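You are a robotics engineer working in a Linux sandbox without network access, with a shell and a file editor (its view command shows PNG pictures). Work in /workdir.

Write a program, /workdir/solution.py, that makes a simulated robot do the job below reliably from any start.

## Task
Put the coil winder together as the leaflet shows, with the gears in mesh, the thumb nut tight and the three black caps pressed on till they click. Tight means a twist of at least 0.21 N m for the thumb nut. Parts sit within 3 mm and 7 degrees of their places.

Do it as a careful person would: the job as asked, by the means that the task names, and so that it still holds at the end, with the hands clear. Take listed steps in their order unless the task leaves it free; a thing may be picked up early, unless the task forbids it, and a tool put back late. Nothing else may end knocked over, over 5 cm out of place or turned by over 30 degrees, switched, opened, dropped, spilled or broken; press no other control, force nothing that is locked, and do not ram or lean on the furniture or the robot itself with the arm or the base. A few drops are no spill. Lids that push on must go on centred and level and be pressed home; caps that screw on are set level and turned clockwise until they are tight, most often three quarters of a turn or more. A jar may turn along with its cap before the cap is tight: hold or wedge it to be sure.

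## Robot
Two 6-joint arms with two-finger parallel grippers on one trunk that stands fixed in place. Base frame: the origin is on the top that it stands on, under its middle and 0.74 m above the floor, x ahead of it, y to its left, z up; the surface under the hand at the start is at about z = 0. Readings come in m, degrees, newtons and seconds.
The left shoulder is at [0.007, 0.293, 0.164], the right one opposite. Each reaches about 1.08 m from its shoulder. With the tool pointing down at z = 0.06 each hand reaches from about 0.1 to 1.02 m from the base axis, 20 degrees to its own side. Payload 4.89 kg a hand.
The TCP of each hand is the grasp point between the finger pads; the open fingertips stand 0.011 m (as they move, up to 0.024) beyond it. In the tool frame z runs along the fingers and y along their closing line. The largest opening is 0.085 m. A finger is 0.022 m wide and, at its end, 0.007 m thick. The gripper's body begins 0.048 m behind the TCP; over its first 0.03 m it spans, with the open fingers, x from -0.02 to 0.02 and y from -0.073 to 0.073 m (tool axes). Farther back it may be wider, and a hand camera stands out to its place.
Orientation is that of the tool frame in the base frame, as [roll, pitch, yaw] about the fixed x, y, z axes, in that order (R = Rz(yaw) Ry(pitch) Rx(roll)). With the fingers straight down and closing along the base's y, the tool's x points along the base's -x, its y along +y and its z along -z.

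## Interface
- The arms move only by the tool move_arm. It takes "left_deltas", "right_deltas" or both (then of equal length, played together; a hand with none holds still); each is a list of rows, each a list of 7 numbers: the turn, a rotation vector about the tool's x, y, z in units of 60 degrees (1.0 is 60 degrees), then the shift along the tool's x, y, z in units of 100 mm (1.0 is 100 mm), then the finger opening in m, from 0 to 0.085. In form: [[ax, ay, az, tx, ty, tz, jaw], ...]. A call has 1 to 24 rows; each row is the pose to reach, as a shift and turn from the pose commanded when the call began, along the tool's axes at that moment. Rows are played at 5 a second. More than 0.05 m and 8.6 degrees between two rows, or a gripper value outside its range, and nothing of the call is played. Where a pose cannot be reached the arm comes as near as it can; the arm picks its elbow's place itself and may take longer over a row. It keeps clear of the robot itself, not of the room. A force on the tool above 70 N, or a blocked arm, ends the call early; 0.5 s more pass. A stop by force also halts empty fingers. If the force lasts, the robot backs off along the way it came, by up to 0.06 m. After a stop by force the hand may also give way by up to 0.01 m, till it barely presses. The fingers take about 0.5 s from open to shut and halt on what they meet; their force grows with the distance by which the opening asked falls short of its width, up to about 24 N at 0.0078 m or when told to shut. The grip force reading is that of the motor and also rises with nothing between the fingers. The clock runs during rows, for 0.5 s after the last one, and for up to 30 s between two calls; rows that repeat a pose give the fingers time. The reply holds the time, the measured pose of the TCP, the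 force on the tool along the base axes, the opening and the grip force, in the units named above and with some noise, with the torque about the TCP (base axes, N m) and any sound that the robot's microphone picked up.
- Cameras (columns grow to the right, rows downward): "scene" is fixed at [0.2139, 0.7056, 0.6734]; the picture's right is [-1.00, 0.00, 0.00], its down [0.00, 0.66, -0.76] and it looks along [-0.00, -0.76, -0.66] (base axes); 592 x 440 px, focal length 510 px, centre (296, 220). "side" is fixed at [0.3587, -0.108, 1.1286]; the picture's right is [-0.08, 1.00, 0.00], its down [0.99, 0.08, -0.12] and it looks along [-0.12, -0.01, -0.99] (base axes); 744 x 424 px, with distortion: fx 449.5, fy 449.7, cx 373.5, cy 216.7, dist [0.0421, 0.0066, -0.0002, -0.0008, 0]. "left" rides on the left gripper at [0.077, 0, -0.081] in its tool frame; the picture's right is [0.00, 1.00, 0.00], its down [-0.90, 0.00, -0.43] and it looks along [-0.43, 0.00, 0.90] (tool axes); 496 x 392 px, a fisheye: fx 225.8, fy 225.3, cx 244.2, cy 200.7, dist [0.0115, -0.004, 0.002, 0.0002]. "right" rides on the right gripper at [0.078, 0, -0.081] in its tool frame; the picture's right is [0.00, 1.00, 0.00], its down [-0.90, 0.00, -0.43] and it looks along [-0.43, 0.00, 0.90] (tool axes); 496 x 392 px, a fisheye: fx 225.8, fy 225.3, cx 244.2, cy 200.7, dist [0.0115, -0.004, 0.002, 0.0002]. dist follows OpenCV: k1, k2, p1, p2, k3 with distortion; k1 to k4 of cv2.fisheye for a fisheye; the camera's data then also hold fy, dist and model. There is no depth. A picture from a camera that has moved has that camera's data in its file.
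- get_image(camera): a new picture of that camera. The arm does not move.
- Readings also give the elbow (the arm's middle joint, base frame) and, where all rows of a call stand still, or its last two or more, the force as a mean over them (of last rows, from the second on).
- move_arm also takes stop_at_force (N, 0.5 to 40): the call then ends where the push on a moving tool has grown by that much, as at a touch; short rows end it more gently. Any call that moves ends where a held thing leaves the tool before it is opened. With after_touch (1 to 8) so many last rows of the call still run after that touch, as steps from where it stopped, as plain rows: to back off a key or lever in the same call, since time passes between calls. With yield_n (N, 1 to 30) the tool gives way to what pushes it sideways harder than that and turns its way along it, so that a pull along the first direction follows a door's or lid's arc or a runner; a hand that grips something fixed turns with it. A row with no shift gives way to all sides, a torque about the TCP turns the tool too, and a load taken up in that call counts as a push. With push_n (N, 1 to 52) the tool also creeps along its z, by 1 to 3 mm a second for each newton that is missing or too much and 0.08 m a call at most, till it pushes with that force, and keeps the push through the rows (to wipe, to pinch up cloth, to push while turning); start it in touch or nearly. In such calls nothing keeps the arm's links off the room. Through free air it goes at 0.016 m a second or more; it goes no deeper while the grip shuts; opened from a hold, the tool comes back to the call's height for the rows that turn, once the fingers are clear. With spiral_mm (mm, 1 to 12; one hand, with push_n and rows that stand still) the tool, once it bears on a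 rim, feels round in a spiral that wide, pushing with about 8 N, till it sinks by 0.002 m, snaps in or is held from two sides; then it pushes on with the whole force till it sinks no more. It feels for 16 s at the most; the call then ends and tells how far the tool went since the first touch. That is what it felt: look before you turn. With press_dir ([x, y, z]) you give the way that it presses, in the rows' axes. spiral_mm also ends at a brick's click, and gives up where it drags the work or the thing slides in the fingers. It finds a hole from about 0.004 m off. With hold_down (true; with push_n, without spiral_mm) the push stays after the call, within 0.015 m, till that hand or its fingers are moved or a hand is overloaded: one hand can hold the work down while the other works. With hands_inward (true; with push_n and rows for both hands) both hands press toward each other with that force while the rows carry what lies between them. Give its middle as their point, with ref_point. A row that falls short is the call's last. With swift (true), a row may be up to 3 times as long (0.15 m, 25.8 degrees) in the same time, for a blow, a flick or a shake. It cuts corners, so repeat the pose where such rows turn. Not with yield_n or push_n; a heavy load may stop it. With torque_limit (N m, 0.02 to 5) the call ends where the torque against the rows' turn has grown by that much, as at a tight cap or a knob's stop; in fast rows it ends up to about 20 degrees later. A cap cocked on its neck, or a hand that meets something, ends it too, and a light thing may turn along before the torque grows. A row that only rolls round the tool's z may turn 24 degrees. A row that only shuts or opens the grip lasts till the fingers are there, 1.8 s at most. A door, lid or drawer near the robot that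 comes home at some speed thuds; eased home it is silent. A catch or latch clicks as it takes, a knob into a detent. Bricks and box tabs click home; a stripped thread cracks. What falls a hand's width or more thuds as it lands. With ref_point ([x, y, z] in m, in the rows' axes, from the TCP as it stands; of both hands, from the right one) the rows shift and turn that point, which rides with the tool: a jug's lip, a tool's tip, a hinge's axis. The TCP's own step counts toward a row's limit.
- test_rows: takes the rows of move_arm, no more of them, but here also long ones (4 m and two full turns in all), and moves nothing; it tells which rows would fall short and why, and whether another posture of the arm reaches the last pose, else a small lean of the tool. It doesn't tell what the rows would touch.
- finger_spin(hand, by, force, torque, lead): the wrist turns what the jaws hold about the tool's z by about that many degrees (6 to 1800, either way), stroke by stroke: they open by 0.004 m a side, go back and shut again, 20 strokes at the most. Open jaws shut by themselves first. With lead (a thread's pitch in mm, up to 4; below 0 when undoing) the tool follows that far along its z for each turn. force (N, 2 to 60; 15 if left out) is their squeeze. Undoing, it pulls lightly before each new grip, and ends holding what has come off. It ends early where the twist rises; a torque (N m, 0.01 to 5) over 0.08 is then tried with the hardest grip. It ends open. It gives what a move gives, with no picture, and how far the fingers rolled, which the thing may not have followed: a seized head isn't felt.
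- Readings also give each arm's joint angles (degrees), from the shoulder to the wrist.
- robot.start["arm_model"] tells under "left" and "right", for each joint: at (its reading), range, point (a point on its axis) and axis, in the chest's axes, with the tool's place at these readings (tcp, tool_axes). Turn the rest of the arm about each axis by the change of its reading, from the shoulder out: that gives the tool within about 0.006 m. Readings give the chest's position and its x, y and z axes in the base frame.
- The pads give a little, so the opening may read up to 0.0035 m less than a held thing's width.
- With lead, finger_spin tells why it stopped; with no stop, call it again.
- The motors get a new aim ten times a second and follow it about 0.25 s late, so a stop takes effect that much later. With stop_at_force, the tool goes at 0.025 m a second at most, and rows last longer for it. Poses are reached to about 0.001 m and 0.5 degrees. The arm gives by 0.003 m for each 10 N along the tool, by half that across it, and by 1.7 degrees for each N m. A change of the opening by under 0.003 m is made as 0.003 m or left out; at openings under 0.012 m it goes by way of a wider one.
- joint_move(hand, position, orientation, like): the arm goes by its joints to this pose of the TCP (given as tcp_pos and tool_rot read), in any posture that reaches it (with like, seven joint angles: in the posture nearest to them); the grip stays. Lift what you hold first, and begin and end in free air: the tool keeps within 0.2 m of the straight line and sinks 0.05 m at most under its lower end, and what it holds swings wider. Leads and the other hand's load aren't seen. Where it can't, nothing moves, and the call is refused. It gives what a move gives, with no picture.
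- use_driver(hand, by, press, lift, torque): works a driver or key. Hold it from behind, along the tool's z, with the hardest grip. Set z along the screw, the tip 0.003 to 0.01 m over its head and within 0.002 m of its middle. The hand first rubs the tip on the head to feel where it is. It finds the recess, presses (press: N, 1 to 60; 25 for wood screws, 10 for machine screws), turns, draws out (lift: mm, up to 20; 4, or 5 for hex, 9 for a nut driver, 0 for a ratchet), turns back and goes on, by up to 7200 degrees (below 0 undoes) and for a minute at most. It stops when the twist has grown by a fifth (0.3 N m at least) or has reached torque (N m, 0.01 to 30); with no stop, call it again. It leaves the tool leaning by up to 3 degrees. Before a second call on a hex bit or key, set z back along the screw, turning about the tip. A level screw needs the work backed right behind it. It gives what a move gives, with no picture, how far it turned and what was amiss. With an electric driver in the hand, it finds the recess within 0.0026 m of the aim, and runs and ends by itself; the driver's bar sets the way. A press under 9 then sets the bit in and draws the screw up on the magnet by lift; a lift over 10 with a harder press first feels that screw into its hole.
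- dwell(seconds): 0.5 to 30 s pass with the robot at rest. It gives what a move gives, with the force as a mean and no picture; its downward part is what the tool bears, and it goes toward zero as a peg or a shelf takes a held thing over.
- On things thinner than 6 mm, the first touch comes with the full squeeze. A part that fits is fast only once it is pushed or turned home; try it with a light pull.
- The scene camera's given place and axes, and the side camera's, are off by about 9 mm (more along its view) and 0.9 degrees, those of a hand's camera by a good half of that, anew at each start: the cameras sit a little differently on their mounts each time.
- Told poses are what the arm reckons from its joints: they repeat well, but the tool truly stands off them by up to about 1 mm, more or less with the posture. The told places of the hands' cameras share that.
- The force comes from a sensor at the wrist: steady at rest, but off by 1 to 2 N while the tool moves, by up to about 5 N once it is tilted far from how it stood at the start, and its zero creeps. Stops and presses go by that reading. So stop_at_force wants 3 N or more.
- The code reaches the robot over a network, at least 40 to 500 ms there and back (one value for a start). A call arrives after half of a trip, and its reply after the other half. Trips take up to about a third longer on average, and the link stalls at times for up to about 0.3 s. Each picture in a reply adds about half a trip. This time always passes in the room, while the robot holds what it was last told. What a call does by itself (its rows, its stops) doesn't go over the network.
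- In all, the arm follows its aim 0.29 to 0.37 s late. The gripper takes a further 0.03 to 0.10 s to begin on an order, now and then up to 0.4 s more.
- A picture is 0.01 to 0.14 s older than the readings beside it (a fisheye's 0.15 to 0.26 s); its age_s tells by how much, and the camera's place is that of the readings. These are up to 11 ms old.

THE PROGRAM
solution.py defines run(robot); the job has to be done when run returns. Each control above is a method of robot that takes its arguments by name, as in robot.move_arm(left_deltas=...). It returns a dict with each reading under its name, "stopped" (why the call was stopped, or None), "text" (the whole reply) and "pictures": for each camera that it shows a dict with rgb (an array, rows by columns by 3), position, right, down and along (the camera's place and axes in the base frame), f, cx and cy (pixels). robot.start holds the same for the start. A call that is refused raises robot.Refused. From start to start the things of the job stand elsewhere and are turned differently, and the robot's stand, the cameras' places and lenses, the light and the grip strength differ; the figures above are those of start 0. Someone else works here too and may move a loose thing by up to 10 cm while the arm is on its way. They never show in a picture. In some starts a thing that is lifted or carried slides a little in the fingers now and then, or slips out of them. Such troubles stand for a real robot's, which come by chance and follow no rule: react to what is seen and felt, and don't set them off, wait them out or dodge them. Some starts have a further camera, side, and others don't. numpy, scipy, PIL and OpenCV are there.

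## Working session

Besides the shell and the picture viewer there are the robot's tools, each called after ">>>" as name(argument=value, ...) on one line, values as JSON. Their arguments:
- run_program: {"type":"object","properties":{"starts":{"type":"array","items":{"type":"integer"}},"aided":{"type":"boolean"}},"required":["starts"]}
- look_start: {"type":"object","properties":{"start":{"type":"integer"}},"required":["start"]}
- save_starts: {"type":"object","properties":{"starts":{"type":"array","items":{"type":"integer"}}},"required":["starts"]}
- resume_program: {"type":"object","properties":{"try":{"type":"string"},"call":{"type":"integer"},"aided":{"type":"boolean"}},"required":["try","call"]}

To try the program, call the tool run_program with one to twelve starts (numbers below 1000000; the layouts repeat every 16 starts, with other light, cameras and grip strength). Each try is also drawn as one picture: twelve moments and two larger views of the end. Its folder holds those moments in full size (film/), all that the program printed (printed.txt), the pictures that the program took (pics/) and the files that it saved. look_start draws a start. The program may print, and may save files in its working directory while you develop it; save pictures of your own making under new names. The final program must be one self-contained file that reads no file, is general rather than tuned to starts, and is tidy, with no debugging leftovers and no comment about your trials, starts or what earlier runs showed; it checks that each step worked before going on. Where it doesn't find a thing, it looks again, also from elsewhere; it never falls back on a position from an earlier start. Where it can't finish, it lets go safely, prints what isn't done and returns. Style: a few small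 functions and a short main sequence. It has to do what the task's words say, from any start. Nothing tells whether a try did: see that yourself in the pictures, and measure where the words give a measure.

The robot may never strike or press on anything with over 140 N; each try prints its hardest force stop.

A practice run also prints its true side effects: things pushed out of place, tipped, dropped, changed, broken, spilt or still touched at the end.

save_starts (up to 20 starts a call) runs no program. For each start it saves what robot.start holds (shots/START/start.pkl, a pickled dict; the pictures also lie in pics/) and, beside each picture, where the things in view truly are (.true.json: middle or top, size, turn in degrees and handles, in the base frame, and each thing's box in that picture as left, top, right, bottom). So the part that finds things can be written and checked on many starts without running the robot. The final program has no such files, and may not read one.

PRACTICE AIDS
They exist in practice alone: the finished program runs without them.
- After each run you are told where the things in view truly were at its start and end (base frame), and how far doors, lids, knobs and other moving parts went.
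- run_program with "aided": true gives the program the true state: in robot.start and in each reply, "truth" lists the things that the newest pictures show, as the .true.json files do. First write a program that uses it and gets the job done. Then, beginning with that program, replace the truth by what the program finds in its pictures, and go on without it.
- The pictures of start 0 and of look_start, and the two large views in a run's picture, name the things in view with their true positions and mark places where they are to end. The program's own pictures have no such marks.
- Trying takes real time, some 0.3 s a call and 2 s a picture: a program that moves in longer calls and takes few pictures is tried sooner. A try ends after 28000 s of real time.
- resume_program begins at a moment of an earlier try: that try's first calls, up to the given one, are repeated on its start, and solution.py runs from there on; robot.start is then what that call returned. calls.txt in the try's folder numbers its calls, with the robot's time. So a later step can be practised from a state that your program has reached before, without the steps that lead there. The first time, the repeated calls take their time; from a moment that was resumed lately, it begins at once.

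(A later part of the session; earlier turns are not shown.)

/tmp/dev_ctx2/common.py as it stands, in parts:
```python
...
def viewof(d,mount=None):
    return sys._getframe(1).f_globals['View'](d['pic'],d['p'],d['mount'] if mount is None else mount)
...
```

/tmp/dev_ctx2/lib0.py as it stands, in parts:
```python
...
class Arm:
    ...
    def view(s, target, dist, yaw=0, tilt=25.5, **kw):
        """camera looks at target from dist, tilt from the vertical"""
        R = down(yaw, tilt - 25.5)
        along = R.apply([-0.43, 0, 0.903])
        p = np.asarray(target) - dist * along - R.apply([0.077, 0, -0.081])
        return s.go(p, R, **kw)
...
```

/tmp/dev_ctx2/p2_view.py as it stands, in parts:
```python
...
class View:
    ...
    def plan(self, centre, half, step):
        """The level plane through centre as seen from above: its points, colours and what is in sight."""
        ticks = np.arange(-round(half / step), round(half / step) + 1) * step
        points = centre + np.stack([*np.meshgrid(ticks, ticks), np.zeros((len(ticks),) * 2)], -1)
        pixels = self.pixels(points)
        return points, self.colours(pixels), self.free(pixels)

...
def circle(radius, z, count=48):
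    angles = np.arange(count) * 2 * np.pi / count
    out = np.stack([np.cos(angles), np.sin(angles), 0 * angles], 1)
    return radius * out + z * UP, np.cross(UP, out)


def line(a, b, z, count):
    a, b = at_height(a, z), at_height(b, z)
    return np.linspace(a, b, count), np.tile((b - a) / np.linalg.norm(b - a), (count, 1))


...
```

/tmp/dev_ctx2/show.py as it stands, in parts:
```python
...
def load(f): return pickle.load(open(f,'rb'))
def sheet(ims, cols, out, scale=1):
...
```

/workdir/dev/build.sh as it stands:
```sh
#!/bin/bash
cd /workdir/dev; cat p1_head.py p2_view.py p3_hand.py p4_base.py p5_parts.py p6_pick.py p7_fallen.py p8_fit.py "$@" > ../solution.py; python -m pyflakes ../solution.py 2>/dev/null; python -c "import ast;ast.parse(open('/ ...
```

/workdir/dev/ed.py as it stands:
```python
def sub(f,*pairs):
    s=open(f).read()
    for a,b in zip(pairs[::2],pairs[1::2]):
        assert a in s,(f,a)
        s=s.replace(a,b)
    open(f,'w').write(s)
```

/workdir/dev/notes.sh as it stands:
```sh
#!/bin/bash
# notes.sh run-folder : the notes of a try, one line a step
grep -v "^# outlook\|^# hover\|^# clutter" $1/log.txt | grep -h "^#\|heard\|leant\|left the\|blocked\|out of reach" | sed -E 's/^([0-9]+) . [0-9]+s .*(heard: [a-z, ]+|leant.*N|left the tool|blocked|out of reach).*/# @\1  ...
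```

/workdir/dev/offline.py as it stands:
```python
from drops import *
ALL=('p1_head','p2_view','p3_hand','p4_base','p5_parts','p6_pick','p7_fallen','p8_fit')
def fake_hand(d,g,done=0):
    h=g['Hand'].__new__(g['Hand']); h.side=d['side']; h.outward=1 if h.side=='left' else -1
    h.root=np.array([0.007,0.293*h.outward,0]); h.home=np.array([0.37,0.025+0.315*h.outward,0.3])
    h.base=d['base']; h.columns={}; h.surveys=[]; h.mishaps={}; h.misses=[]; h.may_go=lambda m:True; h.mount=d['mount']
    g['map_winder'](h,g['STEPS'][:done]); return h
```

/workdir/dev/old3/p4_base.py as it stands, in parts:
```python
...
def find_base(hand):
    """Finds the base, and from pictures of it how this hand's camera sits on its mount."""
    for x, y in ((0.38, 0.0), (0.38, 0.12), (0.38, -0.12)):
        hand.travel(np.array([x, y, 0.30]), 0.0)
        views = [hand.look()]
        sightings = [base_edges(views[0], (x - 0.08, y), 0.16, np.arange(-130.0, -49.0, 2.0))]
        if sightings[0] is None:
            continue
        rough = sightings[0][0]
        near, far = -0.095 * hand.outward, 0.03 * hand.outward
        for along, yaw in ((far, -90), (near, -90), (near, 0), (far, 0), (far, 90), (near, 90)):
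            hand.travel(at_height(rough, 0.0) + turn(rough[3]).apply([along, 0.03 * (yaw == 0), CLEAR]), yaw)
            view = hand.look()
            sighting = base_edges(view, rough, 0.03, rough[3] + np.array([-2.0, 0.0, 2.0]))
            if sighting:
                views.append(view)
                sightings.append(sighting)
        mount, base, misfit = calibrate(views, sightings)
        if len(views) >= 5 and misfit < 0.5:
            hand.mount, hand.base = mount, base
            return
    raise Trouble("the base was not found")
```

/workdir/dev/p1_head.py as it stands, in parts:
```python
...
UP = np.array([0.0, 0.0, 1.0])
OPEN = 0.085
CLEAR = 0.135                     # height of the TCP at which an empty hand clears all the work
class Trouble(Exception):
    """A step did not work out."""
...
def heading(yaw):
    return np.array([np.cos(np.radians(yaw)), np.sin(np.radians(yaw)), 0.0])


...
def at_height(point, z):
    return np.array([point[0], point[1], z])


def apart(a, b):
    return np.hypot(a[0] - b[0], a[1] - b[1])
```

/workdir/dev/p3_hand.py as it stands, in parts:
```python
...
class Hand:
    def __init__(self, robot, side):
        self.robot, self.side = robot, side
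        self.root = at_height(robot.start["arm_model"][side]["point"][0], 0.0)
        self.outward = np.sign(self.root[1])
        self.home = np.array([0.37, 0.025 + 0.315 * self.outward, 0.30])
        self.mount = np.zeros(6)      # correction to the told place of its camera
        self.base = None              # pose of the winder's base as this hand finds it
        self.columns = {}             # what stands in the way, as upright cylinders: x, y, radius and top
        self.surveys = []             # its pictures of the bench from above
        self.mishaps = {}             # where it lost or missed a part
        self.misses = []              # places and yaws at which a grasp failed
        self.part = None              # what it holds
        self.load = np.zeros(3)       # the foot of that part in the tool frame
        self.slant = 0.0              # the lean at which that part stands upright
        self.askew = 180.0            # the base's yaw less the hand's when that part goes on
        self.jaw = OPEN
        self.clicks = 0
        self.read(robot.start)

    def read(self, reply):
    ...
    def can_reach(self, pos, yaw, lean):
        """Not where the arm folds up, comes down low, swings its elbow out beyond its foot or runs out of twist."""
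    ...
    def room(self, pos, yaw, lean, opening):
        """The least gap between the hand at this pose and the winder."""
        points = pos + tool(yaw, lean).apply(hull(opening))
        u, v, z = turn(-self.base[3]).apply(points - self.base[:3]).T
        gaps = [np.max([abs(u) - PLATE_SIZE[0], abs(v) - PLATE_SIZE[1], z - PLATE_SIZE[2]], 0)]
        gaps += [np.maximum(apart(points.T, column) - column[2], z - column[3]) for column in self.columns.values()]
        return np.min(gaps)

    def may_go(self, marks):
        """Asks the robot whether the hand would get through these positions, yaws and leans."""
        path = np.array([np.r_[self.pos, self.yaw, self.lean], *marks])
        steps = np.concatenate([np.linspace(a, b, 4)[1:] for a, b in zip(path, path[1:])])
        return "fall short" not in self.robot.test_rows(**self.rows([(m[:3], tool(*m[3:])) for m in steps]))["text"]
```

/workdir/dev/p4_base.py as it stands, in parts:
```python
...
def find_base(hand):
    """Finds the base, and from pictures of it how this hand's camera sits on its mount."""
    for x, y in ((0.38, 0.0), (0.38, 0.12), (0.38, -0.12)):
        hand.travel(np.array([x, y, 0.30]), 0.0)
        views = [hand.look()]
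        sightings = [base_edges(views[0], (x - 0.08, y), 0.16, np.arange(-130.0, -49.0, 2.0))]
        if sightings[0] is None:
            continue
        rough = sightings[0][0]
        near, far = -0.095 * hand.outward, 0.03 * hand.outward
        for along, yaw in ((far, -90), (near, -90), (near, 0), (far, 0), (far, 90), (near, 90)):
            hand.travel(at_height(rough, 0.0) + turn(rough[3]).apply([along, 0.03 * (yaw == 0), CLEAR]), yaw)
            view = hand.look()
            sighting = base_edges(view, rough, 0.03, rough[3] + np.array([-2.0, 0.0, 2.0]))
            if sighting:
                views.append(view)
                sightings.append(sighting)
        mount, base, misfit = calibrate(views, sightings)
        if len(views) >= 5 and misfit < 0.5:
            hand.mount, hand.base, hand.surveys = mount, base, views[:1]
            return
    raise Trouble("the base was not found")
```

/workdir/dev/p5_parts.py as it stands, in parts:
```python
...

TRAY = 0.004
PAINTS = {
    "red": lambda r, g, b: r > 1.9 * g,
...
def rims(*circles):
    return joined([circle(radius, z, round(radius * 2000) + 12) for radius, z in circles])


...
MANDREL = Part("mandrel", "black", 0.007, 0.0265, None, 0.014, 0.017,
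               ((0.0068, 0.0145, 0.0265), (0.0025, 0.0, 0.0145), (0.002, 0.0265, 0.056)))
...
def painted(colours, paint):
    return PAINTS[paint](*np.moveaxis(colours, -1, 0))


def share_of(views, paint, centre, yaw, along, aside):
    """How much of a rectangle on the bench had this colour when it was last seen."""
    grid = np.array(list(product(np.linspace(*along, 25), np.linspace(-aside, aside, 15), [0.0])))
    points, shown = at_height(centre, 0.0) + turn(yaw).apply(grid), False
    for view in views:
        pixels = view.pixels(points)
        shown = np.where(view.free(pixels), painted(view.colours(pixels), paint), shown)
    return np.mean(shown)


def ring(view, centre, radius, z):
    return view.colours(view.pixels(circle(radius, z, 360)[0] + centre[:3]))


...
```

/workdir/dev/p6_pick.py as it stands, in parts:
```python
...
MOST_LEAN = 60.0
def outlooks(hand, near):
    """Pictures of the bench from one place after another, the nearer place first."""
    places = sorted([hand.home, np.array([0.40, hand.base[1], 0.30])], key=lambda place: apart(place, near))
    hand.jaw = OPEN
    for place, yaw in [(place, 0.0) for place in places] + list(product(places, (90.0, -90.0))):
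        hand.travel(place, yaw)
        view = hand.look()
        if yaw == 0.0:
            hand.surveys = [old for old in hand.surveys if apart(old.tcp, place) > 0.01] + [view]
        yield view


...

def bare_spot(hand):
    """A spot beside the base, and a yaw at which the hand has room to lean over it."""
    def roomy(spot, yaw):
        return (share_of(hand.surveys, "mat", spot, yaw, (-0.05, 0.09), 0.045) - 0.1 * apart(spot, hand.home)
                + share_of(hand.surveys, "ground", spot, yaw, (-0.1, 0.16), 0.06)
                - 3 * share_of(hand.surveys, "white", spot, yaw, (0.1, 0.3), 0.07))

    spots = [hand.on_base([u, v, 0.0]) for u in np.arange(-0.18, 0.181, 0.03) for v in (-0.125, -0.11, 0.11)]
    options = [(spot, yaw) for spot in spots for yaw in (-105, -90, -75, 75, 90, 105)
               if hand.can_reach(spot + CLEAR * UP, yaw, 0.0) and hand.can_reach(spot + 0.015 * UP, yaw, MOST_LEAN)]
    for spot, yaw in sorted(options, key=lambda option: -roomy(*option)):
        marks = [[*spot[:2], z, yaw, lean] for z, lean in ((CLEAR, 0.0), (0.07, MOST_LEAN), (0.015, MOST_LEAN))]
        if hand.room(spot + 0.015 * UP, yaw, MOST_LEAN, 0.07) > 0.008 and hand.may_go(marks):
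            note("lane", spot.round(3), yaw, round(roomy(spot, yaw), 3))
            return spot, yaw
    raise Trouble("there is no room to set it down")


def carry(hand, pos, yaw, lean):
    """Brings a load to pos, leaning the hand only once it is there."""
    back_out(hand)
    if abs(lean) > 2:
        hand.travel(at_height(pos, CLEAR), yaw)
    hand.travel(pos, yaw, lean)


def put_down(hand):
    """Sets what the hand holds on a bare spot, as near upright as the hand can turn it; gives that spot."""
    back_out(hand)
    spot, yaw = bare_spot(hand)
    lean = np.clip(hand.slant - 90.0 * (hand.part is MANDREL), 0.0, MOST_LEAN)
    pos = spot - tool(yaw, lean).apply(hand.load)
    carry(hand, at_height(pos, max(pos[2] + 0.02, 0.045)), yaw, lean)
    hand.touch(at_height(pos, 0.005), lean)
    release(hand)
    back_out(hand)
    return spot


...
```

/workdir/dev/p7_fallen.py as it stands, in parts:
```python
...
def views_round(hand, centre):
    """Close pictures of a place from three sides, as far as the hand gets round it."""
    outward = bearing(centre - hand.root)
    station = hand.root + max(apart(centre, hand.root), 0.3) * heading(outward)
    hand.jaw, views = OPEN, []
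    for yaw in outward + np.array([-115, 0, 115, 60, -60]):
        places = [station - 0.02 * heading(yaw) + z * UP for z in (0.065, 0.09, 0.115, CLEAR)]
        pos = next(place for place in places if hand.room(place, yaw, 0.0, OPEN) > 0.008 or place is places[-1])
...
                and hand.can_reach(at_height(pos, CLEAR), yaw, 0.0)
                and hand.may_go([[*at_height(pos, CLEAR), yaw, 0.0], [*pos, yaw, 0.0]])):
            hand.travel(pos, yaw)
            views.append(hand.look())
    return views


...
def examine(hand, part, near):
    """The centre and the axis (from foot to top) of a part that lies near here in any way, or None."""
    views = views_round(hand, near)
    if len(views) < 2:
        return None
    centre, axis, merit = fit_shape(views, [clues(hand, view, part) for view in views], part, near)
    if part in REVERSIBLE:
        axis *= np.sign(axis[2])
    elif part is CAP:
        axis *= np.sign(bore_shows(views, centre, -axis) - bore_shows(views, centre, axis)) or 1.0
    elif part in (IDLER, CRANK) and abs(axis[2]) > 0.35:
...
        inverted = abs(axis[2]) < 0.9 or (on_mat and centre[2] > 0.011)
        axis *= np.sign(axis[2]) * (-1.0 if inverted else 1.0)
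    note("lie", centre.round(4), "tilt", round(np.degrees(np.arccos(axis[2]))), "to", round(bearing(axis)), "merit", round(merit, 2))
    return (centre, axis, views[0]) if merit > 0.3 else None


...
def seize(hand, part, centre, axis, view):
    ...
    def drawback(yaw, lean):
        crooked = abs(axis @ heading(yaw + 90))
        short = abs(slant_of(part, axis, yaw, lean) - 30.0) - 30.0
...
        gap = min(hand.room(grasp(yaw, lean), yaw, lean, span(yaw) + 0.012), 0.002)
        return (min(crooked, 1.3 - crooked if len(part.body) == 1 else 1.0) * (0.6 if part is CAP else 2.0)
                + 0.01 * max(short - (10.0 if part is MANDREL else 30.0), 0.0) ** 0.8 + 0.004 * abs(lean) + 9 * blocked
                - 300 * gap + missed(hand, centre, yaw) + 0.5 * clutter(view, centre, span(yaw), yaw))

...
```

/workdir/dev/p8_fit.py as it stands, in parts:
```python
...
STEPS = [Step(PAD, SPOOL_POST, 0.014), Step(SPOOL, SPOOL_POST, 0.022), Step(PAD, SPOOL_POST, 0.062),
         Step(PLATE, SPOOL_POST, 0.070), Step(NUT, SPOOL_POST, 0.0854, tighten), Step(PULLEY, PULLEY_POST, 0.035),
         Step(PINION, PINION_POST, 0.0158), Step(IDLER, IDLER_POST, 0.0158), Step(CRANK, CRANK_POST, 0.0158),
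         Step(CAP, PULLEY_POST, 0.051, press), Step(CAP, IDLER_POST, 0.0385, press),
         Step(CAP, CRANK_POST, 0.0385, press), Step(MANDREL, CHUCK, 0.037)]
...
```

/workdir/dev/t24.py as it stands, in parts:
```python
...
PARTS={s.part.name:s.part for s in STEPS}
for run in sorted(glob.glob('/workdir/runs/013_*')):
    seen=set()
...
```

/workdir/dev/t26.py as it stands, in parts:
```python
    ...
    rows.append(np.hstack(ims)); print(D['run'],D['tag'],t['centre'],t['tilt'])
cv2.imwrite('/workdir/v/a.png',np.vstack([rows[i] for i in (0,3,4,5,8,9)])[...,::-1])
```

>>> run_program(starts=[10,26,7,12], aided=true)

```text
start 10: the program ran to its end; ended at 1182 s after 1689 calls; force stops 0; side effects: none; picture: runs/015_start10/film.png
truly, at the start (base frame, m): brake pad middle [0.204, 0.423, 0.008], turned -76.0 degrees; brake pad middle [0.372, 0.373, 0.008], turned -76.0 degrees; wire spool middle [0.346, 0.455, 0.024], turned -76.0 degrees; pressure plate middle [0.299, 0.355, 0.008], turned -76.0 degrees; guide pulley middle [0.227, 0.336, 0.011], turned -76.0 degrees; chuck pinion middle [0.139, -0.184, 0.022], turned -93.0 degrees; idler gear middle [0.138, -0.274, 0.014], turned -93.0 degrees; crank gear middle [0.274, -0.272, 0.023], turned -93.0 degrees; winding mandrel middle [0.38, -0.08, 0.032], turned -96.0 degrees; thumb nut middle [0.272, 0.441, 0.012], turned -76.0 degrees; push cap middle [0.209, -0.183, 0.011], turned -93.0 degrees; push cap middle [0.201, -0.238, 0.011], turned -93.0 degrees; push cap middle [0.274, -0.187, 0.011], turned -93.0 degrees; large unit middle [0.352, 0.935, 0.047], turned -30.0 degrees; leaflet middle [0.579, 0.048, 0.133], turned -93.0 degrees; large unit middle [0.352, 0.987,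 0.047], turned -50.0 degrees
truly, at the end (base frame, m): brake pad middle [0.278, 0.178, 0.065], turned 134.0 degrees; brake pad middle [0.277, 0.178, 0.018], turned 20.0 degrees; wire spool middle [0.278, 0.178, 0.041], turned 14.0 degrees; pressure plate middle [0.277, 0.178, 0.073], turned 139.0 degrees; guide pulley middle [0.256, 0.116, 0.042], turned 150.0 degrees; chuck pinion middle [0.378, -0.143, 0.012], turned -159.0 degrees; idler gear middle [0.138, -0.274, 0.014], turned -93.0 degrees; crank gear middle [0.274, -0.272, 0.023], turned -93.0 degrees; winding mandrel middle [0.38, -0.082, 0.032], turned -96.0 degrees; thumb nut middle [0.277, 0.178, 0.085], turned -86.0 degrees; push cap middle [0.209, -0.183, 0.011], turned -93.0 degrees; push cap middle [0.201, -0.238, 0.011], turned -93.0 degrees; push cap middle [0.274, -0.187, 0.011], turned -93.0 degrees; spool parts tray middle [0.288, 0.398, 0.008], turned -76.0 degrees; gear tray middle [0.211, -0.238, 0.008], turned -93.0 degrees; mandrel holder middle [0.38, -0.08, 0.009], turned -97.0 degrees
r: there is no room to set it down
crank gear: there is no room to set it down
crank gear: there is no room to set it down
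crank gear: there is no room to set it down
crank gear: there is no room to set it down
crank gear: there is no room to set it down
crank gear: there is no room to set it down
crank gear: there is no room to set it down
crank gear: there is no room to set it down
crank gear: there is no room to set it down
crank gear: there is no room to set it down
not done: the crank gear could not be fitted
cap: there is no room to set it down
cap: there is no room to set it down
cap: there is no room to set it down
cap: there is no room to set it down
cap: there is no room to set it down
cap: there is no room to set it down
cap: there is no room to set it down
cap: there is no room to set it down
cap: there is no room to set it down
cap: there is no room to set it down
cap: there is no room to set it down
cap: there is no room to set it down
not done: the cap could not be fitted
cap: there is no room to set it down
cap: there is no room to set it down
cap: there is no room to set it down
cap: there is no room to set it down
cap: there is no room to set it down
cap: there is no room to set it down
cap: there is no room to set it down
cap: there is no room to set it down
cap: there is no room to set it down
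cap: there is no room to set it down
cap: there is no room to set it down
cap: there is no room to set it down
not done: the cap could not be fitted
cap: there is no room to set it down
cap: there is no room to set it down
cap: there is no room to set it down
cap: there is no room to set it down
cap: there is no room to set it down
cap: there is no room to set it down
cap: there is no room to set it down
cap: there is no room to set it down
cap: there is no room to set it down
cap: there is no room to set it down
cap: there is no room to set it down
cap: there is no room to set it down
not done: the cap could not be fitted
mandrel: there is no room to set it down
mandrel: there is no room to set it down
mandrel: there is no room to set it down
mandrel: there is no room to set it down
mandrel: there is no room to set it down
mandrel: there is no room to set it down
mandrel: there is no room to set it down
mandrel: there is no room to set it down
mandrel: there is no room to set it down
mandrel: there is no room to set it down
mandrel: there is no room to set it down
mandrel: there is no room to set it down
not done: the mandrel could not be fitted

start 26: the program ran to its end; ended at 1059 s after 1683 calls; force stops 0; side effects: none; picture: runs/015_start26/film.png
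truly, at the start (base frame, m): brake pad middle [0.204, 0.423, 0.008], turned -76.0 degrees; brake pad middle [0.372, 0.374, 0.008], turned -76.0 degrees; wire spool middle [0.346, 0.455, 0.024], turned -76.0 degrees; pressure plate middle [0.299, 0.355, 0.008], turned -76.0 degrees; guide pulley middle [0.226, 0.336, 0.011], turned -76.0 degrees; chuck pinion middle [0.139, -0.184, 0.022], turned -93.0 degrees; idler gear middle [0.138, -0.274, 0.014], turned -93.0 degrees; crank gear middle [0.274, -0.272, 0.023], turned -93.0 degrees; winding mandrel middle [0.38, -0.08, 0.032], turned -96.0 degrees; thumb nut middle [0.272, 0.441, 0.012], turned -76.0 degrees; push cap middle [0.209, -0.183, 0.011], turned -93.0 degrees; push cap middle [0.201, -0.238, 0.011], turned -93.0 degrees; push cap middle [0.274, -0.187, 0.011], turned -93.0 degrees; leaflet middle [0.579, 0.048, 0.133], turned -93.0 degrees; large unit middle [0.352, 0.935, 0.047], turned -30.0 degrees; mandrel holder middle [0.38, -0.08, 0.009], turned -96.0 degrees
truly, at the end (base frame, m): brake pad middle [0.277, 0.178, 0.065], turned 126.0 degrees; brake pad middle [0.277, 0.178, 0.018], turned 27.0 degrees; wire spool middle [0.277, 0.178, 0.041], turned 14.0 degrees; pressure plate middle [0.277, 0.178, 0.073], turned 137.0 degrees; guide pulley middle [0.255, 0.116, 0.042], turned 151.0 degrees; chuck pinion middle [0.398, -0.147, 0.012], turned -146.0 degrees; idler gear middle [0.138, -0.274, 0.014], turned -93.0 degrees; crank gear middle [0.274, -0.272, 0.023], turned -93.0 degrees; winding mandrel middle [0.381, -0.081, 0.032], turned -97.0 degrees; thumb nut middle [0.277, 0.178, 0.085], turned -84.0 degrees; push cap middle [0.209, -0.183, 0.011], turned -93.0 degrees; push cap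 middle [0.201, -0.238, 0.011], turned -93.0 degrees; push cap middle [0.274, -0.187, 0.011], turned -93.0 degrees; spool parts tray middle [0.288, 0.398, 0.008], turned -76.0 degrees; gear tray middle [0.211, -0.238, 0.008], turned -93.0 degrees; mandrel holder middle [0.379, -0.079, 0.009], turned -97.0 degrees
r: there is no room to set it down
crank gear: there is no room to set it down
crank gear: there is no room to set it down
crank gear: there is no room to set it down
crank gear: there is no room to set it down
crank gear: there is no room to set it down
crank gear: there is no room to set it down
crank gear: there is no room to set it down
crank gear: there is no room to set it down
crank gear: there is no room to set it down
crank gear: there is no room to set it down
not done: the crank gear could not be fitted
cap: there is no room to set it down
cap: there is no room to set it down
cap: there is no room to set it down
cap: there is no room to set it down
cap: there is no room to set it down
cap: there is no room to set it down
cap: there is no room to set it down
cap: there is no room to set it down
cap: there is no room to set it down
cap: there is no room to set it down
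cap: there is no room to set it down
cap: there is no room to set it down
not done: the cap could not be fitted
cap: there is no room to set it down
cap: there is no room to set it down
cap: there is no room to set it down
cap: there is no room to set it down
cap: there is no room to set it down
cap: there is no room to set it down
cap: there is no room to set it down
cap: there is no room to set it down
cap: there is no room to set it down
cap: there is no room to set it down
cap: there is no room to set it down
cap: there is no room to set it down
not done: the cap could not be fitted
cap: there is no room to set it down
cap: there is no room to set it down
cap: there is no room to set it down
cap: there is no room to set it down
cap: there is no room to set it down
cap: there is no room to set it down
cap: there is no room to set it down
cap: there is no room to set it down
cap: there is no room to set it down
cap: there is no room to set it down
cap: there is no room to set it down
cap: there is no room to set it down
not done: the cap could not be fitted
mandrel: there is no room to set it down
mandrel: there is no room to set it down
mandrel: there is no room to set it down
mandrel: there is no room to set it down
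mandrel: there is no room to set it down
mandrel: there is no room to set it down
mandrel: there is no room to set it down
mandrel: there is no room to set it down
mandrel: there is no room to set it down
mandrel: there is no room to set it down
mandrel: there is no room to set it down
mandrel: there is no room to set it down
not done: the mandrel could not be fitted

start 7: the program ran to its end; ended at 828 s after 459 calls; force stops 0; side effects: none; picture: runs/015_start7/film.png
truly, at the start (base frame, m): brake pad middle [0.257, 0.364, 0.008], turned -88.0 degrees; brake pad middle [0.411, 0.28, 0.008], turned -88.0 degrees; wire spool middle [0.402, 0.365, 0.024], turned -88.0 degrees; pressure plate middle [0.336, 0.277, 0.008], turned -88.0 degrees; guide pulley middle [0.261, 0.274, 0.011], turned -88.0 degrees; chuck pinion middle [0.226, -0.192, 0.022], turned -97.0 degrees; idler gear middle [0.219, -0.282, 0.014], turned -97.0 degrees; crank gear middle [0.355, -0.29, 0.023], turned -97.0 degrees; winding mandrel middle [0.477, -0.079, 0.032], turned -59.0 degrees; thumb nut middle [0.327, 0.367, 0.012], turned -88.0 degrees; push cap middle [0.296, -0.196, 0.011], turned -97.0 degrees; push cap middle [0.284, -0.25, 0.011], turned -97.0 degrees; push cap middle [0.36, -0.205, 0.011], turned -97.0 degrees; leaflet middle [0.673, -0.005, 0.133], turned -91.0 degrees; mandrel holder middle [0.477, -0.079, 0.009], turned -59.0 degrees; small carton middle [0.707, 0.46, 0.045], turned -84.0 degrees
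truly, at the end (base frame, m): brake pad middle [0.327, 0.128, 0.018], turned -5.0 degrees; brake pad middle [0.327, 0.128, 0.066], turned 24.0 degrees; wire spool middle [0.327, 0.128, 0.042], turned 14.0 degrees; pressure plate middle [0.327, 0.128, 0.073], turned 30.0 degrees; guide pulley middle [0.305, 0.066, 0.042], turned 18.0 degrees; chuck pinion middle [0.327, 0.014, 0.034], turned -3.0 degrees; idler gear middle [0.327, -0.016, 0.026], turned 4.0 degrees; crank gear middle [0.327, -0.061, 0.035], turned -94.0 degrees; winding mandrel middle [0.327, 0.014, 0.065], turned -9.0 degrees; thumb nut middle [0.327, 0.128, 0.085], turned -126.0 degrees; push cap middle [0.327, -0.061, 0.044], turned -52.0 degrees; push cap middle [0.305, 0.066, 0.057], turned -45.0 degrees; push cap middle [0.327, -0.017, 0.044], turned -43.0 degrees; spool parts tray middle [0.334, 0.322, 0.008], turned -88.0 degrees; gear tray middle [0.294, -0.252, 0.008], turned -97.0 degrees; mandrel holder middle [0.477, -0.079, 0.009], turned -59.0 degrees

start 12: the program ran to its end; ended at 921 s after 477 calls; force stops 0; side effects: none; picture: runs/015_start12/film.png
truly, at the start (base frame, m): brake pad middle [0.226, 0.324, 0.008], turned -82.0 degrees; brake pad middle [0.387, 0.257, 0.008], turned -82.0 degrees; wire spool middle [0.37, 0.34, 0.024], turned -82.0 degrees; pressure plate middle [0.313, 0.246, 0.008], turned -82.0 degrees; guide pulley middle [0.239, 0.235, 0.011], turned -82.0 degrees; chuck pinion middle [0.243, -0.323, 0.022], turned -64.0 degrees; idler gear middle [0.286, -0.402, 0.014], turned -64.0 degrees; crank gear middle [0.404, -0.335, 0.023], turned -64.0 degrees; winding mandrel middle [0.427, -0.048, 0.032], turned -97.0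 degrees; thumb nut middle [0.295, 0.334, 0.012], turned -82.0 degrees; push cap middle [0.304, -0.289, 0.011], turned -64.0 degrees; push cap middle [0.323, -0.34, 0.011], turned -64.0 degrees; push cap middle [0.362, -0.261, 0.011], turned -64.0 degrees; leaflet middle [0.608, 0.088, 0.133], turned -88.0 degrees; mandrel holder middle [0.427, -0.048, 0.009], turned -97.0 degrees; small carton middle [0.657, 0.41, 0.045], turned -84.0 degrees
truly, at the end (base frame, m): brake pad middle [0.277, 0.078, 0.065], turned 164.0 degrees; brake pad middle [0.277, 0.078, 0.018], turned 34.0 degrees; wire spool middle [0.277, 0.078, 0.041], turned 15.0 degrees; pressure plate middle [0.277, 0.078, 0.073], turned 43.0 degrees; guide pulley middle [0.255, 0.016, 0.042], turned 160.0 degrees; chuck pinion middle [0.277, -0.036, 0.034], turned -118.0 degrees; idler gear middle [0.277, -0.066, 0.026], turned -59.0 degrees; crank gear middle [0.277, -0.111, 0.035], turned -90.0 degrees; winding mandrel middle [0.277, -0.036, 0.065], turned -52.0 degrees; thumb nut middle [0.277, 0.078, 0.085], turned -44.0 degrees; push cap middle [0.277, -0.067, 0.044], turned -3.0 degrees; push cap middle [0.255, 0.016, 0.057], turned 34.0 degrees; push cap middle [0.277, -0.111, 0.044], turned -2.0 degrees; gear tray middle [0.332, -0.336, 0.008], turned -64.0 degrees; spool parts tray middle [0.307, 0.29, 0.008], turned -82.0 degrees; mandrel holder middle [0.427, -0.048, 0.009], turned -97.0 degrees
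```

```bash
cd /workdir/dev; for s in 10 26; do ./notes.sh ../runs/015_start$s | sed -n '8p' | cut -c1-1500; echo; done; n=$(grep -n "STEP chuck" ../runs/015_start10/log.txt | cut -d: -f1); sed -n "$n,+34p" ../runs/015_start10/log.txt | cut -c1-200
```

```text
 chuck pinion|lane [ 0.388 -0.099 0. ] -75 1.722|stray [0.233 0.028 0.012] 0.57|lie [0.2326 0.0278 0.0108] tilt 71 to -94 merit -0.07|stray [0.233 0.048 0.012] 0.48|lie [0.2324 0.0409 0.0112] tilt 69 to 89 merit -0.04|stray [ 0.397 -0.124 0.012] 0.98|lie [ 0.3868 -0.0978 0.043 ] tilt 15 to -52 merit 0.31|seize 128 0 slant 15 drawback 0.14|TROUBLE chuck pinion there is no room to set it down|TROUBLE chuck pinion there is no room to set it down|TROUBLE chuck pinion there is no room to set it down|TROUBLE chuck pinion there is no room to set it down|TROUBLE chuck pinion there is no room to set it down|TROUBLE chuck pinion there is no room to set it down|TROUBLE chuck pinion there is no room to set it down|TROUBLE chuck pinion there is no room to set it down|TROUBLE chuck pinion there is no room to set it down|TROUBLE chuck pinion there is no room to set it down|TROUBLE chuck pinion there is no room to set it down|TROUBLE chuck pinion there is no room to set it down|GAVE UP the chuck pinion could not be fitted

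 chuck pinion|lane [ 0.387 -0.1 0. ] -75 1.728|stray [0.233 0.025 0.012] 0.5|lie [0.2325 0.0275 0.0106] tilt 71 to -93 merit -0.08|stray [0.231 0.047 0.012] 0.45|lie [0.2317 0.0408 0.0112] tilt 67 to 94 merit -0.03|stray [ 0.395 -0.125 0.012] 1.0|lie [ 0.3848 -0.0986 0.0439] tilt 23 to -44 merit 0.34|seize 136 0 slant 23 drawback 0.16|TROUBLE chuck pinion there is no room to set it down|TROUBLE chuck pinion there is no room to set it down|TROUBLE chuck pinion there is no room to set it down|TROUBLE chuck pinion there is no room to set it down|TROUBLE chuck pinion there is no room to set it down|TROUBLE chuck pinion there is no room to set it down|TROUBLE chuck pinion there is no room to set it down|TROUBLE chuck pinion there is no room to set it down|TROUBLE chuck pinion there is no room to set it down|TROUBLE chuck pinion there is no room to set it down|TROUBLE chuck pinion there is no room to set it down|TROUBLE chuck pinion there is no room to set it down|GAVE UP the chuck pinion could not be fitted

# STEP chuck pinion
275 l 641s travel<park  p=[254.6 116.3 135.4] y=89.8 t=0.5 F=[0.4, -0.4, 0.9] Tz=-0.01 w=84.8 g=0.1 
276 l 645s travel<park  p=[370.  340.6 135.2] y=0.3 t=0.4 F=[0.2, -0.8, 1.2] Tz=-0.01 w=84.8 g=0.0 
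277 l 647s travel<park  p=[369.4 338.7 299.9] y=-0.2 t=0.5 F=[0.1, -0.5, 0.6] Tz=-0.02 w=84.8 g=0.1 
278 r 648s travel<outlooks  p=[ 369.8 -290.2  300.1] y=0.2 t=0.1 F=[-0.3, -0.6, -0.8] Tz=0.0 w=85.3 g=0.1 
279 r LOOK outlooks<standing 
# outlook [([0.14, -0.185, 0.004], np.float64(0.76)), ([0.283, -0.088, -0.0], np.float64(0.48)), ([0.272, -0.29, 0.0], np.float64(0.28))]
281 r 651s travel<hover  p=[ 370.2 -289.5  109.3] y=0.2 t=0.2 F=[-0.3, -0.1, 0.1] Tz=-0.01 w=85.3 g=0.1 
282 r 654s travel<hover  p=[ 369.8 -289.9  109.8] y=71.0 t=27.9 F=[-0.1, 0.2, 2.2] Tz=0.01 w=85.3 g=0.0 
283 r 657s travel<hover  p=[ 152.1 -153.4  110.3] y=71.0 t=28.1 F=[0.2, -0.1, 1.6] Tz=0.03 w=85.3 g=0.1 
284 r 658s travel<hover  p=[ 150.8 -153.6  101.7] y=70.9 t=27.9 F=[-0.2, 0.2, 2.3] Tz=0.02 w=85.3 g=0.1 
285 r LOOK hover<take_upright 
# hover [([0.1392, -0.1839, 0.004], np.float64(0.68)), ([0.2437, -0.2701, 0.004], np.float64(0.17)), ([0.2498, -0.2431, 0.004], np.float64(0.15))]
287 r 661s take<take_upright  p=[ 147.5 -159.8   88.1] y=71.6 t=28.1 F=[0.1, 0.4, 2.1] Tz=0.0 w=30.4 g=0.0 
288 r 664s take<take_upright {'stop_at_force': 5} p=[ 140.5 -178.5   48.9] y=71.5 t=27.9 F=[0.1, 0.8, 2.0] Tz=0.02 w=30.4 g=0.0 
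289 r 665s grip<close_on  p=[ 140.7 -179.5   48.8] y=71.5 t=28.0 F=[-0.6, -0.6, 5.7] Tz=0.0 w=17.2 g=32.4 
290 r 667s rise<back_out  p=[ 140.6 -179.5   99.5] y=71.5 t=28.0 F=[0.4, 0.0, 1.0] Tz=-0.02 w=17.2 g=32.0 
291 r 670s back_out<put_down  p=[ 369.7 -290.9  133.8] y=71.5 t=27.8 F=[-0.4, 0.0, 0.7] Tz=0.05 w=17.2 g=33.3 
292 r 671s back_out<put_down  p=[ 370.2 -290.4  134.1] y=71.5 t=0.2 F=[-0.5, -0.1, -0.7] Tz=-0.03 w=17.2 g=33.2 
# lane [ 0.388 -0.099  0.   ] -75 1.722
295 r 677s travel<carry  p=[ 389.1 -103.7  135.3] y=-75.1 t=0.4 F=[-1.0, -0.7, -0.7] Tz=0.0 w=17.2 g=32.8 
296 r 679s travel<carry  p=[ 389.6 -104.1  135.5] y=-75.0 t=27.9 F=[-0.5, -0.2, -1.7] Tz=-0.03 w=17.2 g=32.3 
297 r 680s travel<carry  p=[ 389.5 -103.9  134.6] y=-75.0 t=27.8 F=[-0.8, -0.4, -1.6] Tz=-0.04 w=17.2 g=32.5 
298 r 681s travel<carry  p=[ 388.9 -103.9   65.2] y=-74.9 t=28.3 F=[0.1, -0.5, -1.1] Tz=0.01 w=17.2 g=33.2 
299 r 683s touch<put_down {'stop_at_force': 4} p=[ 389.1 -104.    63.2] y=-74.9 t=28.2 F=[0.0, -0.6, 0.1] Tz=-0.01 w=17.2 g=32.3 stopped in row 4 (right hand): FORCE
300 r 684s grip<release  p=[ 389.  -104.    63.2] y=-74.9 t=28.2 F=[-0.6, -0.7, -0.5] Tz=-0.02 w=31.2 g=0.0 
301 r 686s rise<release  p=[ 388.7 -104.1  123.4] y=-74.9 t=28.2 F=[-0.3, -0.4, -1.4] Tz=-0.03 w=31.2 g=0.0 
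302 r 687s rise<back_out  p=[ 388.4 -104.1  134.9] y=-74.9 t=28.2 F=[-0.3, -0.5, -0.9] Tz=-0.03 w=31.2 g=0.0 
303 r 689s back_out<put_down  p=[ 389.  -103.2  134.2] y=-75.1 t=0.1 F=[-0.5, -0.5, 0.0] Tz=0.0 w=31.2 g=0.1 
305 r 693s travel<hover  p=[387.7 -99.7 135.9] y=44.5 t=0.1 F=[-0.3, -0.5, -0.2] Tz=0.01 w=85.3 g=0.0 
306 r 695s travel<hover  p=[387.9 -99.4 101.8] y=44.5 t=0.1 F=[-0.3, -0.5, 0.4] Tz=0.01 w=85.3 g=0.1 
307 r LOOK hover<take_upright chuck pinion [387, -99, 36] yaw 121.0 tilt 0
# hover [([0.2859, -0.0813, 0.0], np.float64(0.33)), ([0.3945, -0.0926, 0.0], np.float64(0.3)), ([0.2853, -0.0309, 0.004], np.float64(0.15))]
308 r 696s rise<back_out  p=[387.6 -99.7 134.9] y=44.4 t=0.4 F=[-0.2, -0.2, -0.6] Tz=-0.01 w=85.3 g=0.0 
309 r 699s travel<outlooks  p=[400.8  80.8 133.9] y=-0.2 t=0.2 F=[-0.4, -0.6, 0.3] Tz=0.02 w=85.3 g=0.1 
```

```bash
cd /workdir/dev; python - <<'EOF'
from ed import sub
sub('p3_hand.py','''        self.surveys = []             # its pictures of the bench from above
''','''        self.bench = Bench()
''','''        """The least gap between the hand at this pose and the winder."""
''','''        """The least gap between the hand at this pose and the winder or what else stands on the bench."""
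''','''        return np.min(gaps)
''','''        return min(np.min(gaps), np.min((z - self.bench.height(points))[z > RIM + 0.003]))
''')
sub('p4_base.py','''            hand.mount, hand.base, hand.surveys = mount, base, views[:1]
''','''            hand.mount, hand.base = mount, base
            hand.bench.survey(views[0])
''')
s=open('p5_parts.py').read()
a=s.index('def share_of'); b=s.index('def ring')
s=s[:a]+'''class Bench:
    """How high things may stand on the bench, going by the colours in pictures from above."""
    MIDDLE, HALF, CELL = np.array([0.4, 0.0, 0.0]), 0.64, 0.004

    def __init__(self):
        self.cells = self.padded = np.float32(0.062)

    def survey(self, view):
        _, colours, seen = view.plan(self.MIDDLE, self.HALF, self.CELL)
        cells = np.select([seen & painted(colours, "mat"), seen & painted(colours, "ground")], [0.0, RIM], 0.062)
        self.cells = np.minimum(self.cells, cv2.medianBlur(cells.astype(np.float32), 3))
        bulky = cv2.blur(np.float32(self.cells > 2 * RIM), (23, 23)) > 0.5
        self.padded = cv2.dilate(np.where(bulky, np.float32(0.3), self.cells), np.ones((5, 5)))

    def height(self, points):
        where = ((points - self.MIDDLE + self.HALF) / self.CELL).T
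        return map_coordinates(self.padded, where[1::-1], order=0, mode="nearest")

    def bare(self, spot):
        return not self.height(at_height(spot, 0.0) + rims((0.012, 0.0), (0.028, 0.0), (0.044, 0.0))[0]).any()


'''+s[b:]
s=s.replace('TRAY = 0.004\n','TRAY, RIM = 0.004, 0.016                      # heights of a tray\'s floor and rim\n')
open('p5_parts.py','w').write(s)
s=open('p6_pick.py').read()
a=s.index('def bare_spot'); b=s.index('def carry')
s=s[:a]+'''def bare_spot(hand, lean):
    """A bare spot on the bench, and a yaw at which the hand has room to lean over it."""
    def drawback(spot, yaw):
        gap = min(hand.room(spot + z * UP, yaw, angle, 0.07) for z, angle in ((0.015, lean), (0.02, 0.0)))
        return (apart(spot, hand.home) + 0.5 * apart(spot, hand.base) + 0.0005 * abs(yaw)
                - 30 * min(gap, 0.012) + 9 * (gap < 0.002))

    spots = [np.array([x, y, 0.0]) for x in np.arange(0.15, 0.5, 0.025) for y in np.arange(-0.35, 0.36, 0.025)]
    options = [(spot, yaw) for spot in filter(hand.bench.bare, spots) for yaw in range(-120, 121, 15)
               if hand.can_reach(spot + CLEAR * UP, yaw, 0.0) and hand.can_reach(spot + 0.015 * UP, yaw, lean)]
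    for spot, yaw in sorted(options, key=lambda option: drawback(*option))[:60]:
        if hand.may_go([[*spot[:2], z, yaw, angle] for z, angle in ((CLEAR, 0.0), (CLEAR, lean), (0.015, lean))]):
            note("lane", spot.round(3), yaw, round(drawback(spot, yaw), 3), round(hand.room(spot + 0.015 * UP, yaw, lean, 0.07), 3))
            return spot, yaw
    raise Trouble("there is no room to set it down")


'''+s[b:]
open('p6_pick.py','w').write(s)
sub('p6_pick.py','''            hand.surveys = [old for old in hand.surveys if apart(old.tcp, place) > 0.01] + [view]
''','''            hand.bench.survey(view)
''','''    spot, yaw = bare_spot(hand)
    lean = np.clip(hand.slant - 90.0 * (hand.part is MANDREL), 0.0, MOST_LEAN)
''','''    lean = np.clip(hand.slant - 90.0 * (hand.part is MANDREL), 0.0, MOST_LEAN)
    spot, yaw = bare_spot(hand, lean)
''')
sub('p7_fallen.py','''        pos = next(place for place in places if hand.room(place, yaw, 0.0, OPEN) > 0.008 or place is places[-1])
        if (len(views) < 3 and share_of(hand.surveys, "white", pos, yaw, (-0.13, -0.07), 0.03) < 0.4
                and hand.can_reach(at_height(pos, CLEAR), yaw, 0.0)
''','''        pos = next((place for place in places if hand.room(place, yaw, 0.0, OPEN) > 0.008), None)
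        if (len(views) < 3 and pos is not None and hand.can_reach(at_height(pos, CLEAR), yaw, 0.0)
''','''        on_mat = share_of(hand.surveys, "mat", centre, 0.0, (-0.04, 0.04), 0.04) > 0.95
        inverted = abs(axis[2]) < 0.9 or (on_mat and centre[2] > 0.011)
''','''        inverted = abs(axis[2]) < 0.9 or (hand.bench.bare(centre) and centre[2] > 0.011)
''','''        blocked = lean < 0 and share_of(hand.surveys, "ground", centre, yaw, (-0.15, -0.05), 0.04) < 0.97
''','',''' + 0.004 * abs(lean) + 9 * blocked
''',''' + 0.004 * abs(lean)
''')
sub('offline.py','h.surveys=[];',"h.bench=g['Bench']();")
EOF
cat > t27.py <<'EOF'
from offline import *
use(*ALL)
def note(*a): print('   ',*a,end='')
ims=[]
for run in [r for p in ('013_start10','013_start11','013_start17','013_start[2356789]','015_start12','015_start26') for r in sorted(glob.glob('/workdir/runs/'+p))]:
    seen=set()
    for f in sorted(glob.glob(run+'/*.pkl')):
        d=load(f)
        if 'outlooks' in d['who'] and (d['side'],d['tag']) in (('left','guide pulley'),('right','chuck pinion')) and d['tag'] not in seen:
            seen.add(d['tag'])
            h=fake_hand(d,globals(),[s.part.name for s in STEPS].index(d['tag'])+2*(d['side']=='right'))
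            first=[e for e in map(load,sorted(glob.glob(run+'/*.pkl'))[:16]) if e['side']==d['side']][0]
            h.bench.survey(viewof(first,d['mount'])); h.bench.survey(viewof(d))
            t0=time.time(); spot,yaw=bare_spot(h,60)
            g=np.select([h.bench.padded==0,h.bench.padded<0.02,h.bench.padded<0.1],[30,90,170],255).astype(np.uint8); im=np.dstack([g]*3)
            P=lambda p:tuple(((p[:2]-h.bench.MIDDLE[:2]+0.64)/0.004).round().astype(int).tolist())
            cv2.line(im,P(spot),P(spot+0.21*heading(yaw)),(255,0,255),2); cv2.circle(im,P(spot),5,(255,255,0),2); cv2.circle(im,P(h.root),10,(255,0,0),2)
            ims.append(im.transpose(1,0,2)[::-1,::-1][70:280,20:300].copy())
    print('',run[-7:],round(time.time()-t0,1))
sheet(ims,6,'/workdir/v/a.png')
EOF
python t27.py
```

```text
    lane [0.4  0.25 0.  ] -90 0.074 0.006    lane [ 0.4   -0.275  0.   ] 0 -0.138 0.019 start10 0.7
    lane [ 0.225 -0.15   0.   ] -60 0.285 0.014    lane [ 0.25  -0.175  0.   ] -90 -0.039 0.018 start11 0.5
    lane [0.425 0.225 0.   ] -90 9.225 0.002    lane [0.45 0.05 0.  ] 105 0.36 0.003 start17 0.5
    lane [0.425 0.125 0.   ] -90 0.011 0.019    lane [ 0.4  -0.05  0.  ] 75 -0.008 0.012 _start2 0.6
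    lane [ 0.45  -0.075  0.   ] -105 0.452 0.003    lane [0.2  0.05 0.  ] 90 0.319 0.006 _start3 0.7
    lane [0.425 0.125 0.   ] -75 0.217 0.005    lane [ 0.275 -0.275  0.   ] -105 -0.105 0.019 _start5 0.7
    lane [0.4   0.075 0.   ] 75 0.022 0.015    lane [0.4   0.075 0.   ] 75 0.122 0.015 _start6 0.5
    lane [0.45  0.125 0.   ] -90 0.23 0.004    lane [0.45 0.   0.  ] 90 0.287 0.004 _start7 0.5
    lane [0.45 0.1  0.  ] -75 0.24 0.004    lane [0.475 0.    0.   ] 90 0.069 0.019 _start8 1.0
    lane [ 0.45 -0.05  0.  ] -105 0.422 0.003    lane [ 0.45  -0.125  0.   ] 75 9.799 -0.016 _start9 0.5
    lane [0.4  0.05 0.  ] 75 0.057 0.011    lane [0.4  0.05 0.  ] 75 0.098 0.012 start12 0.4
    lane [0.4  0.25 0.  ] -90 0.093 0.005    lane [ 0.4   -0.275  0.   ] 0 -0.139 0.019 start26 0.8
```

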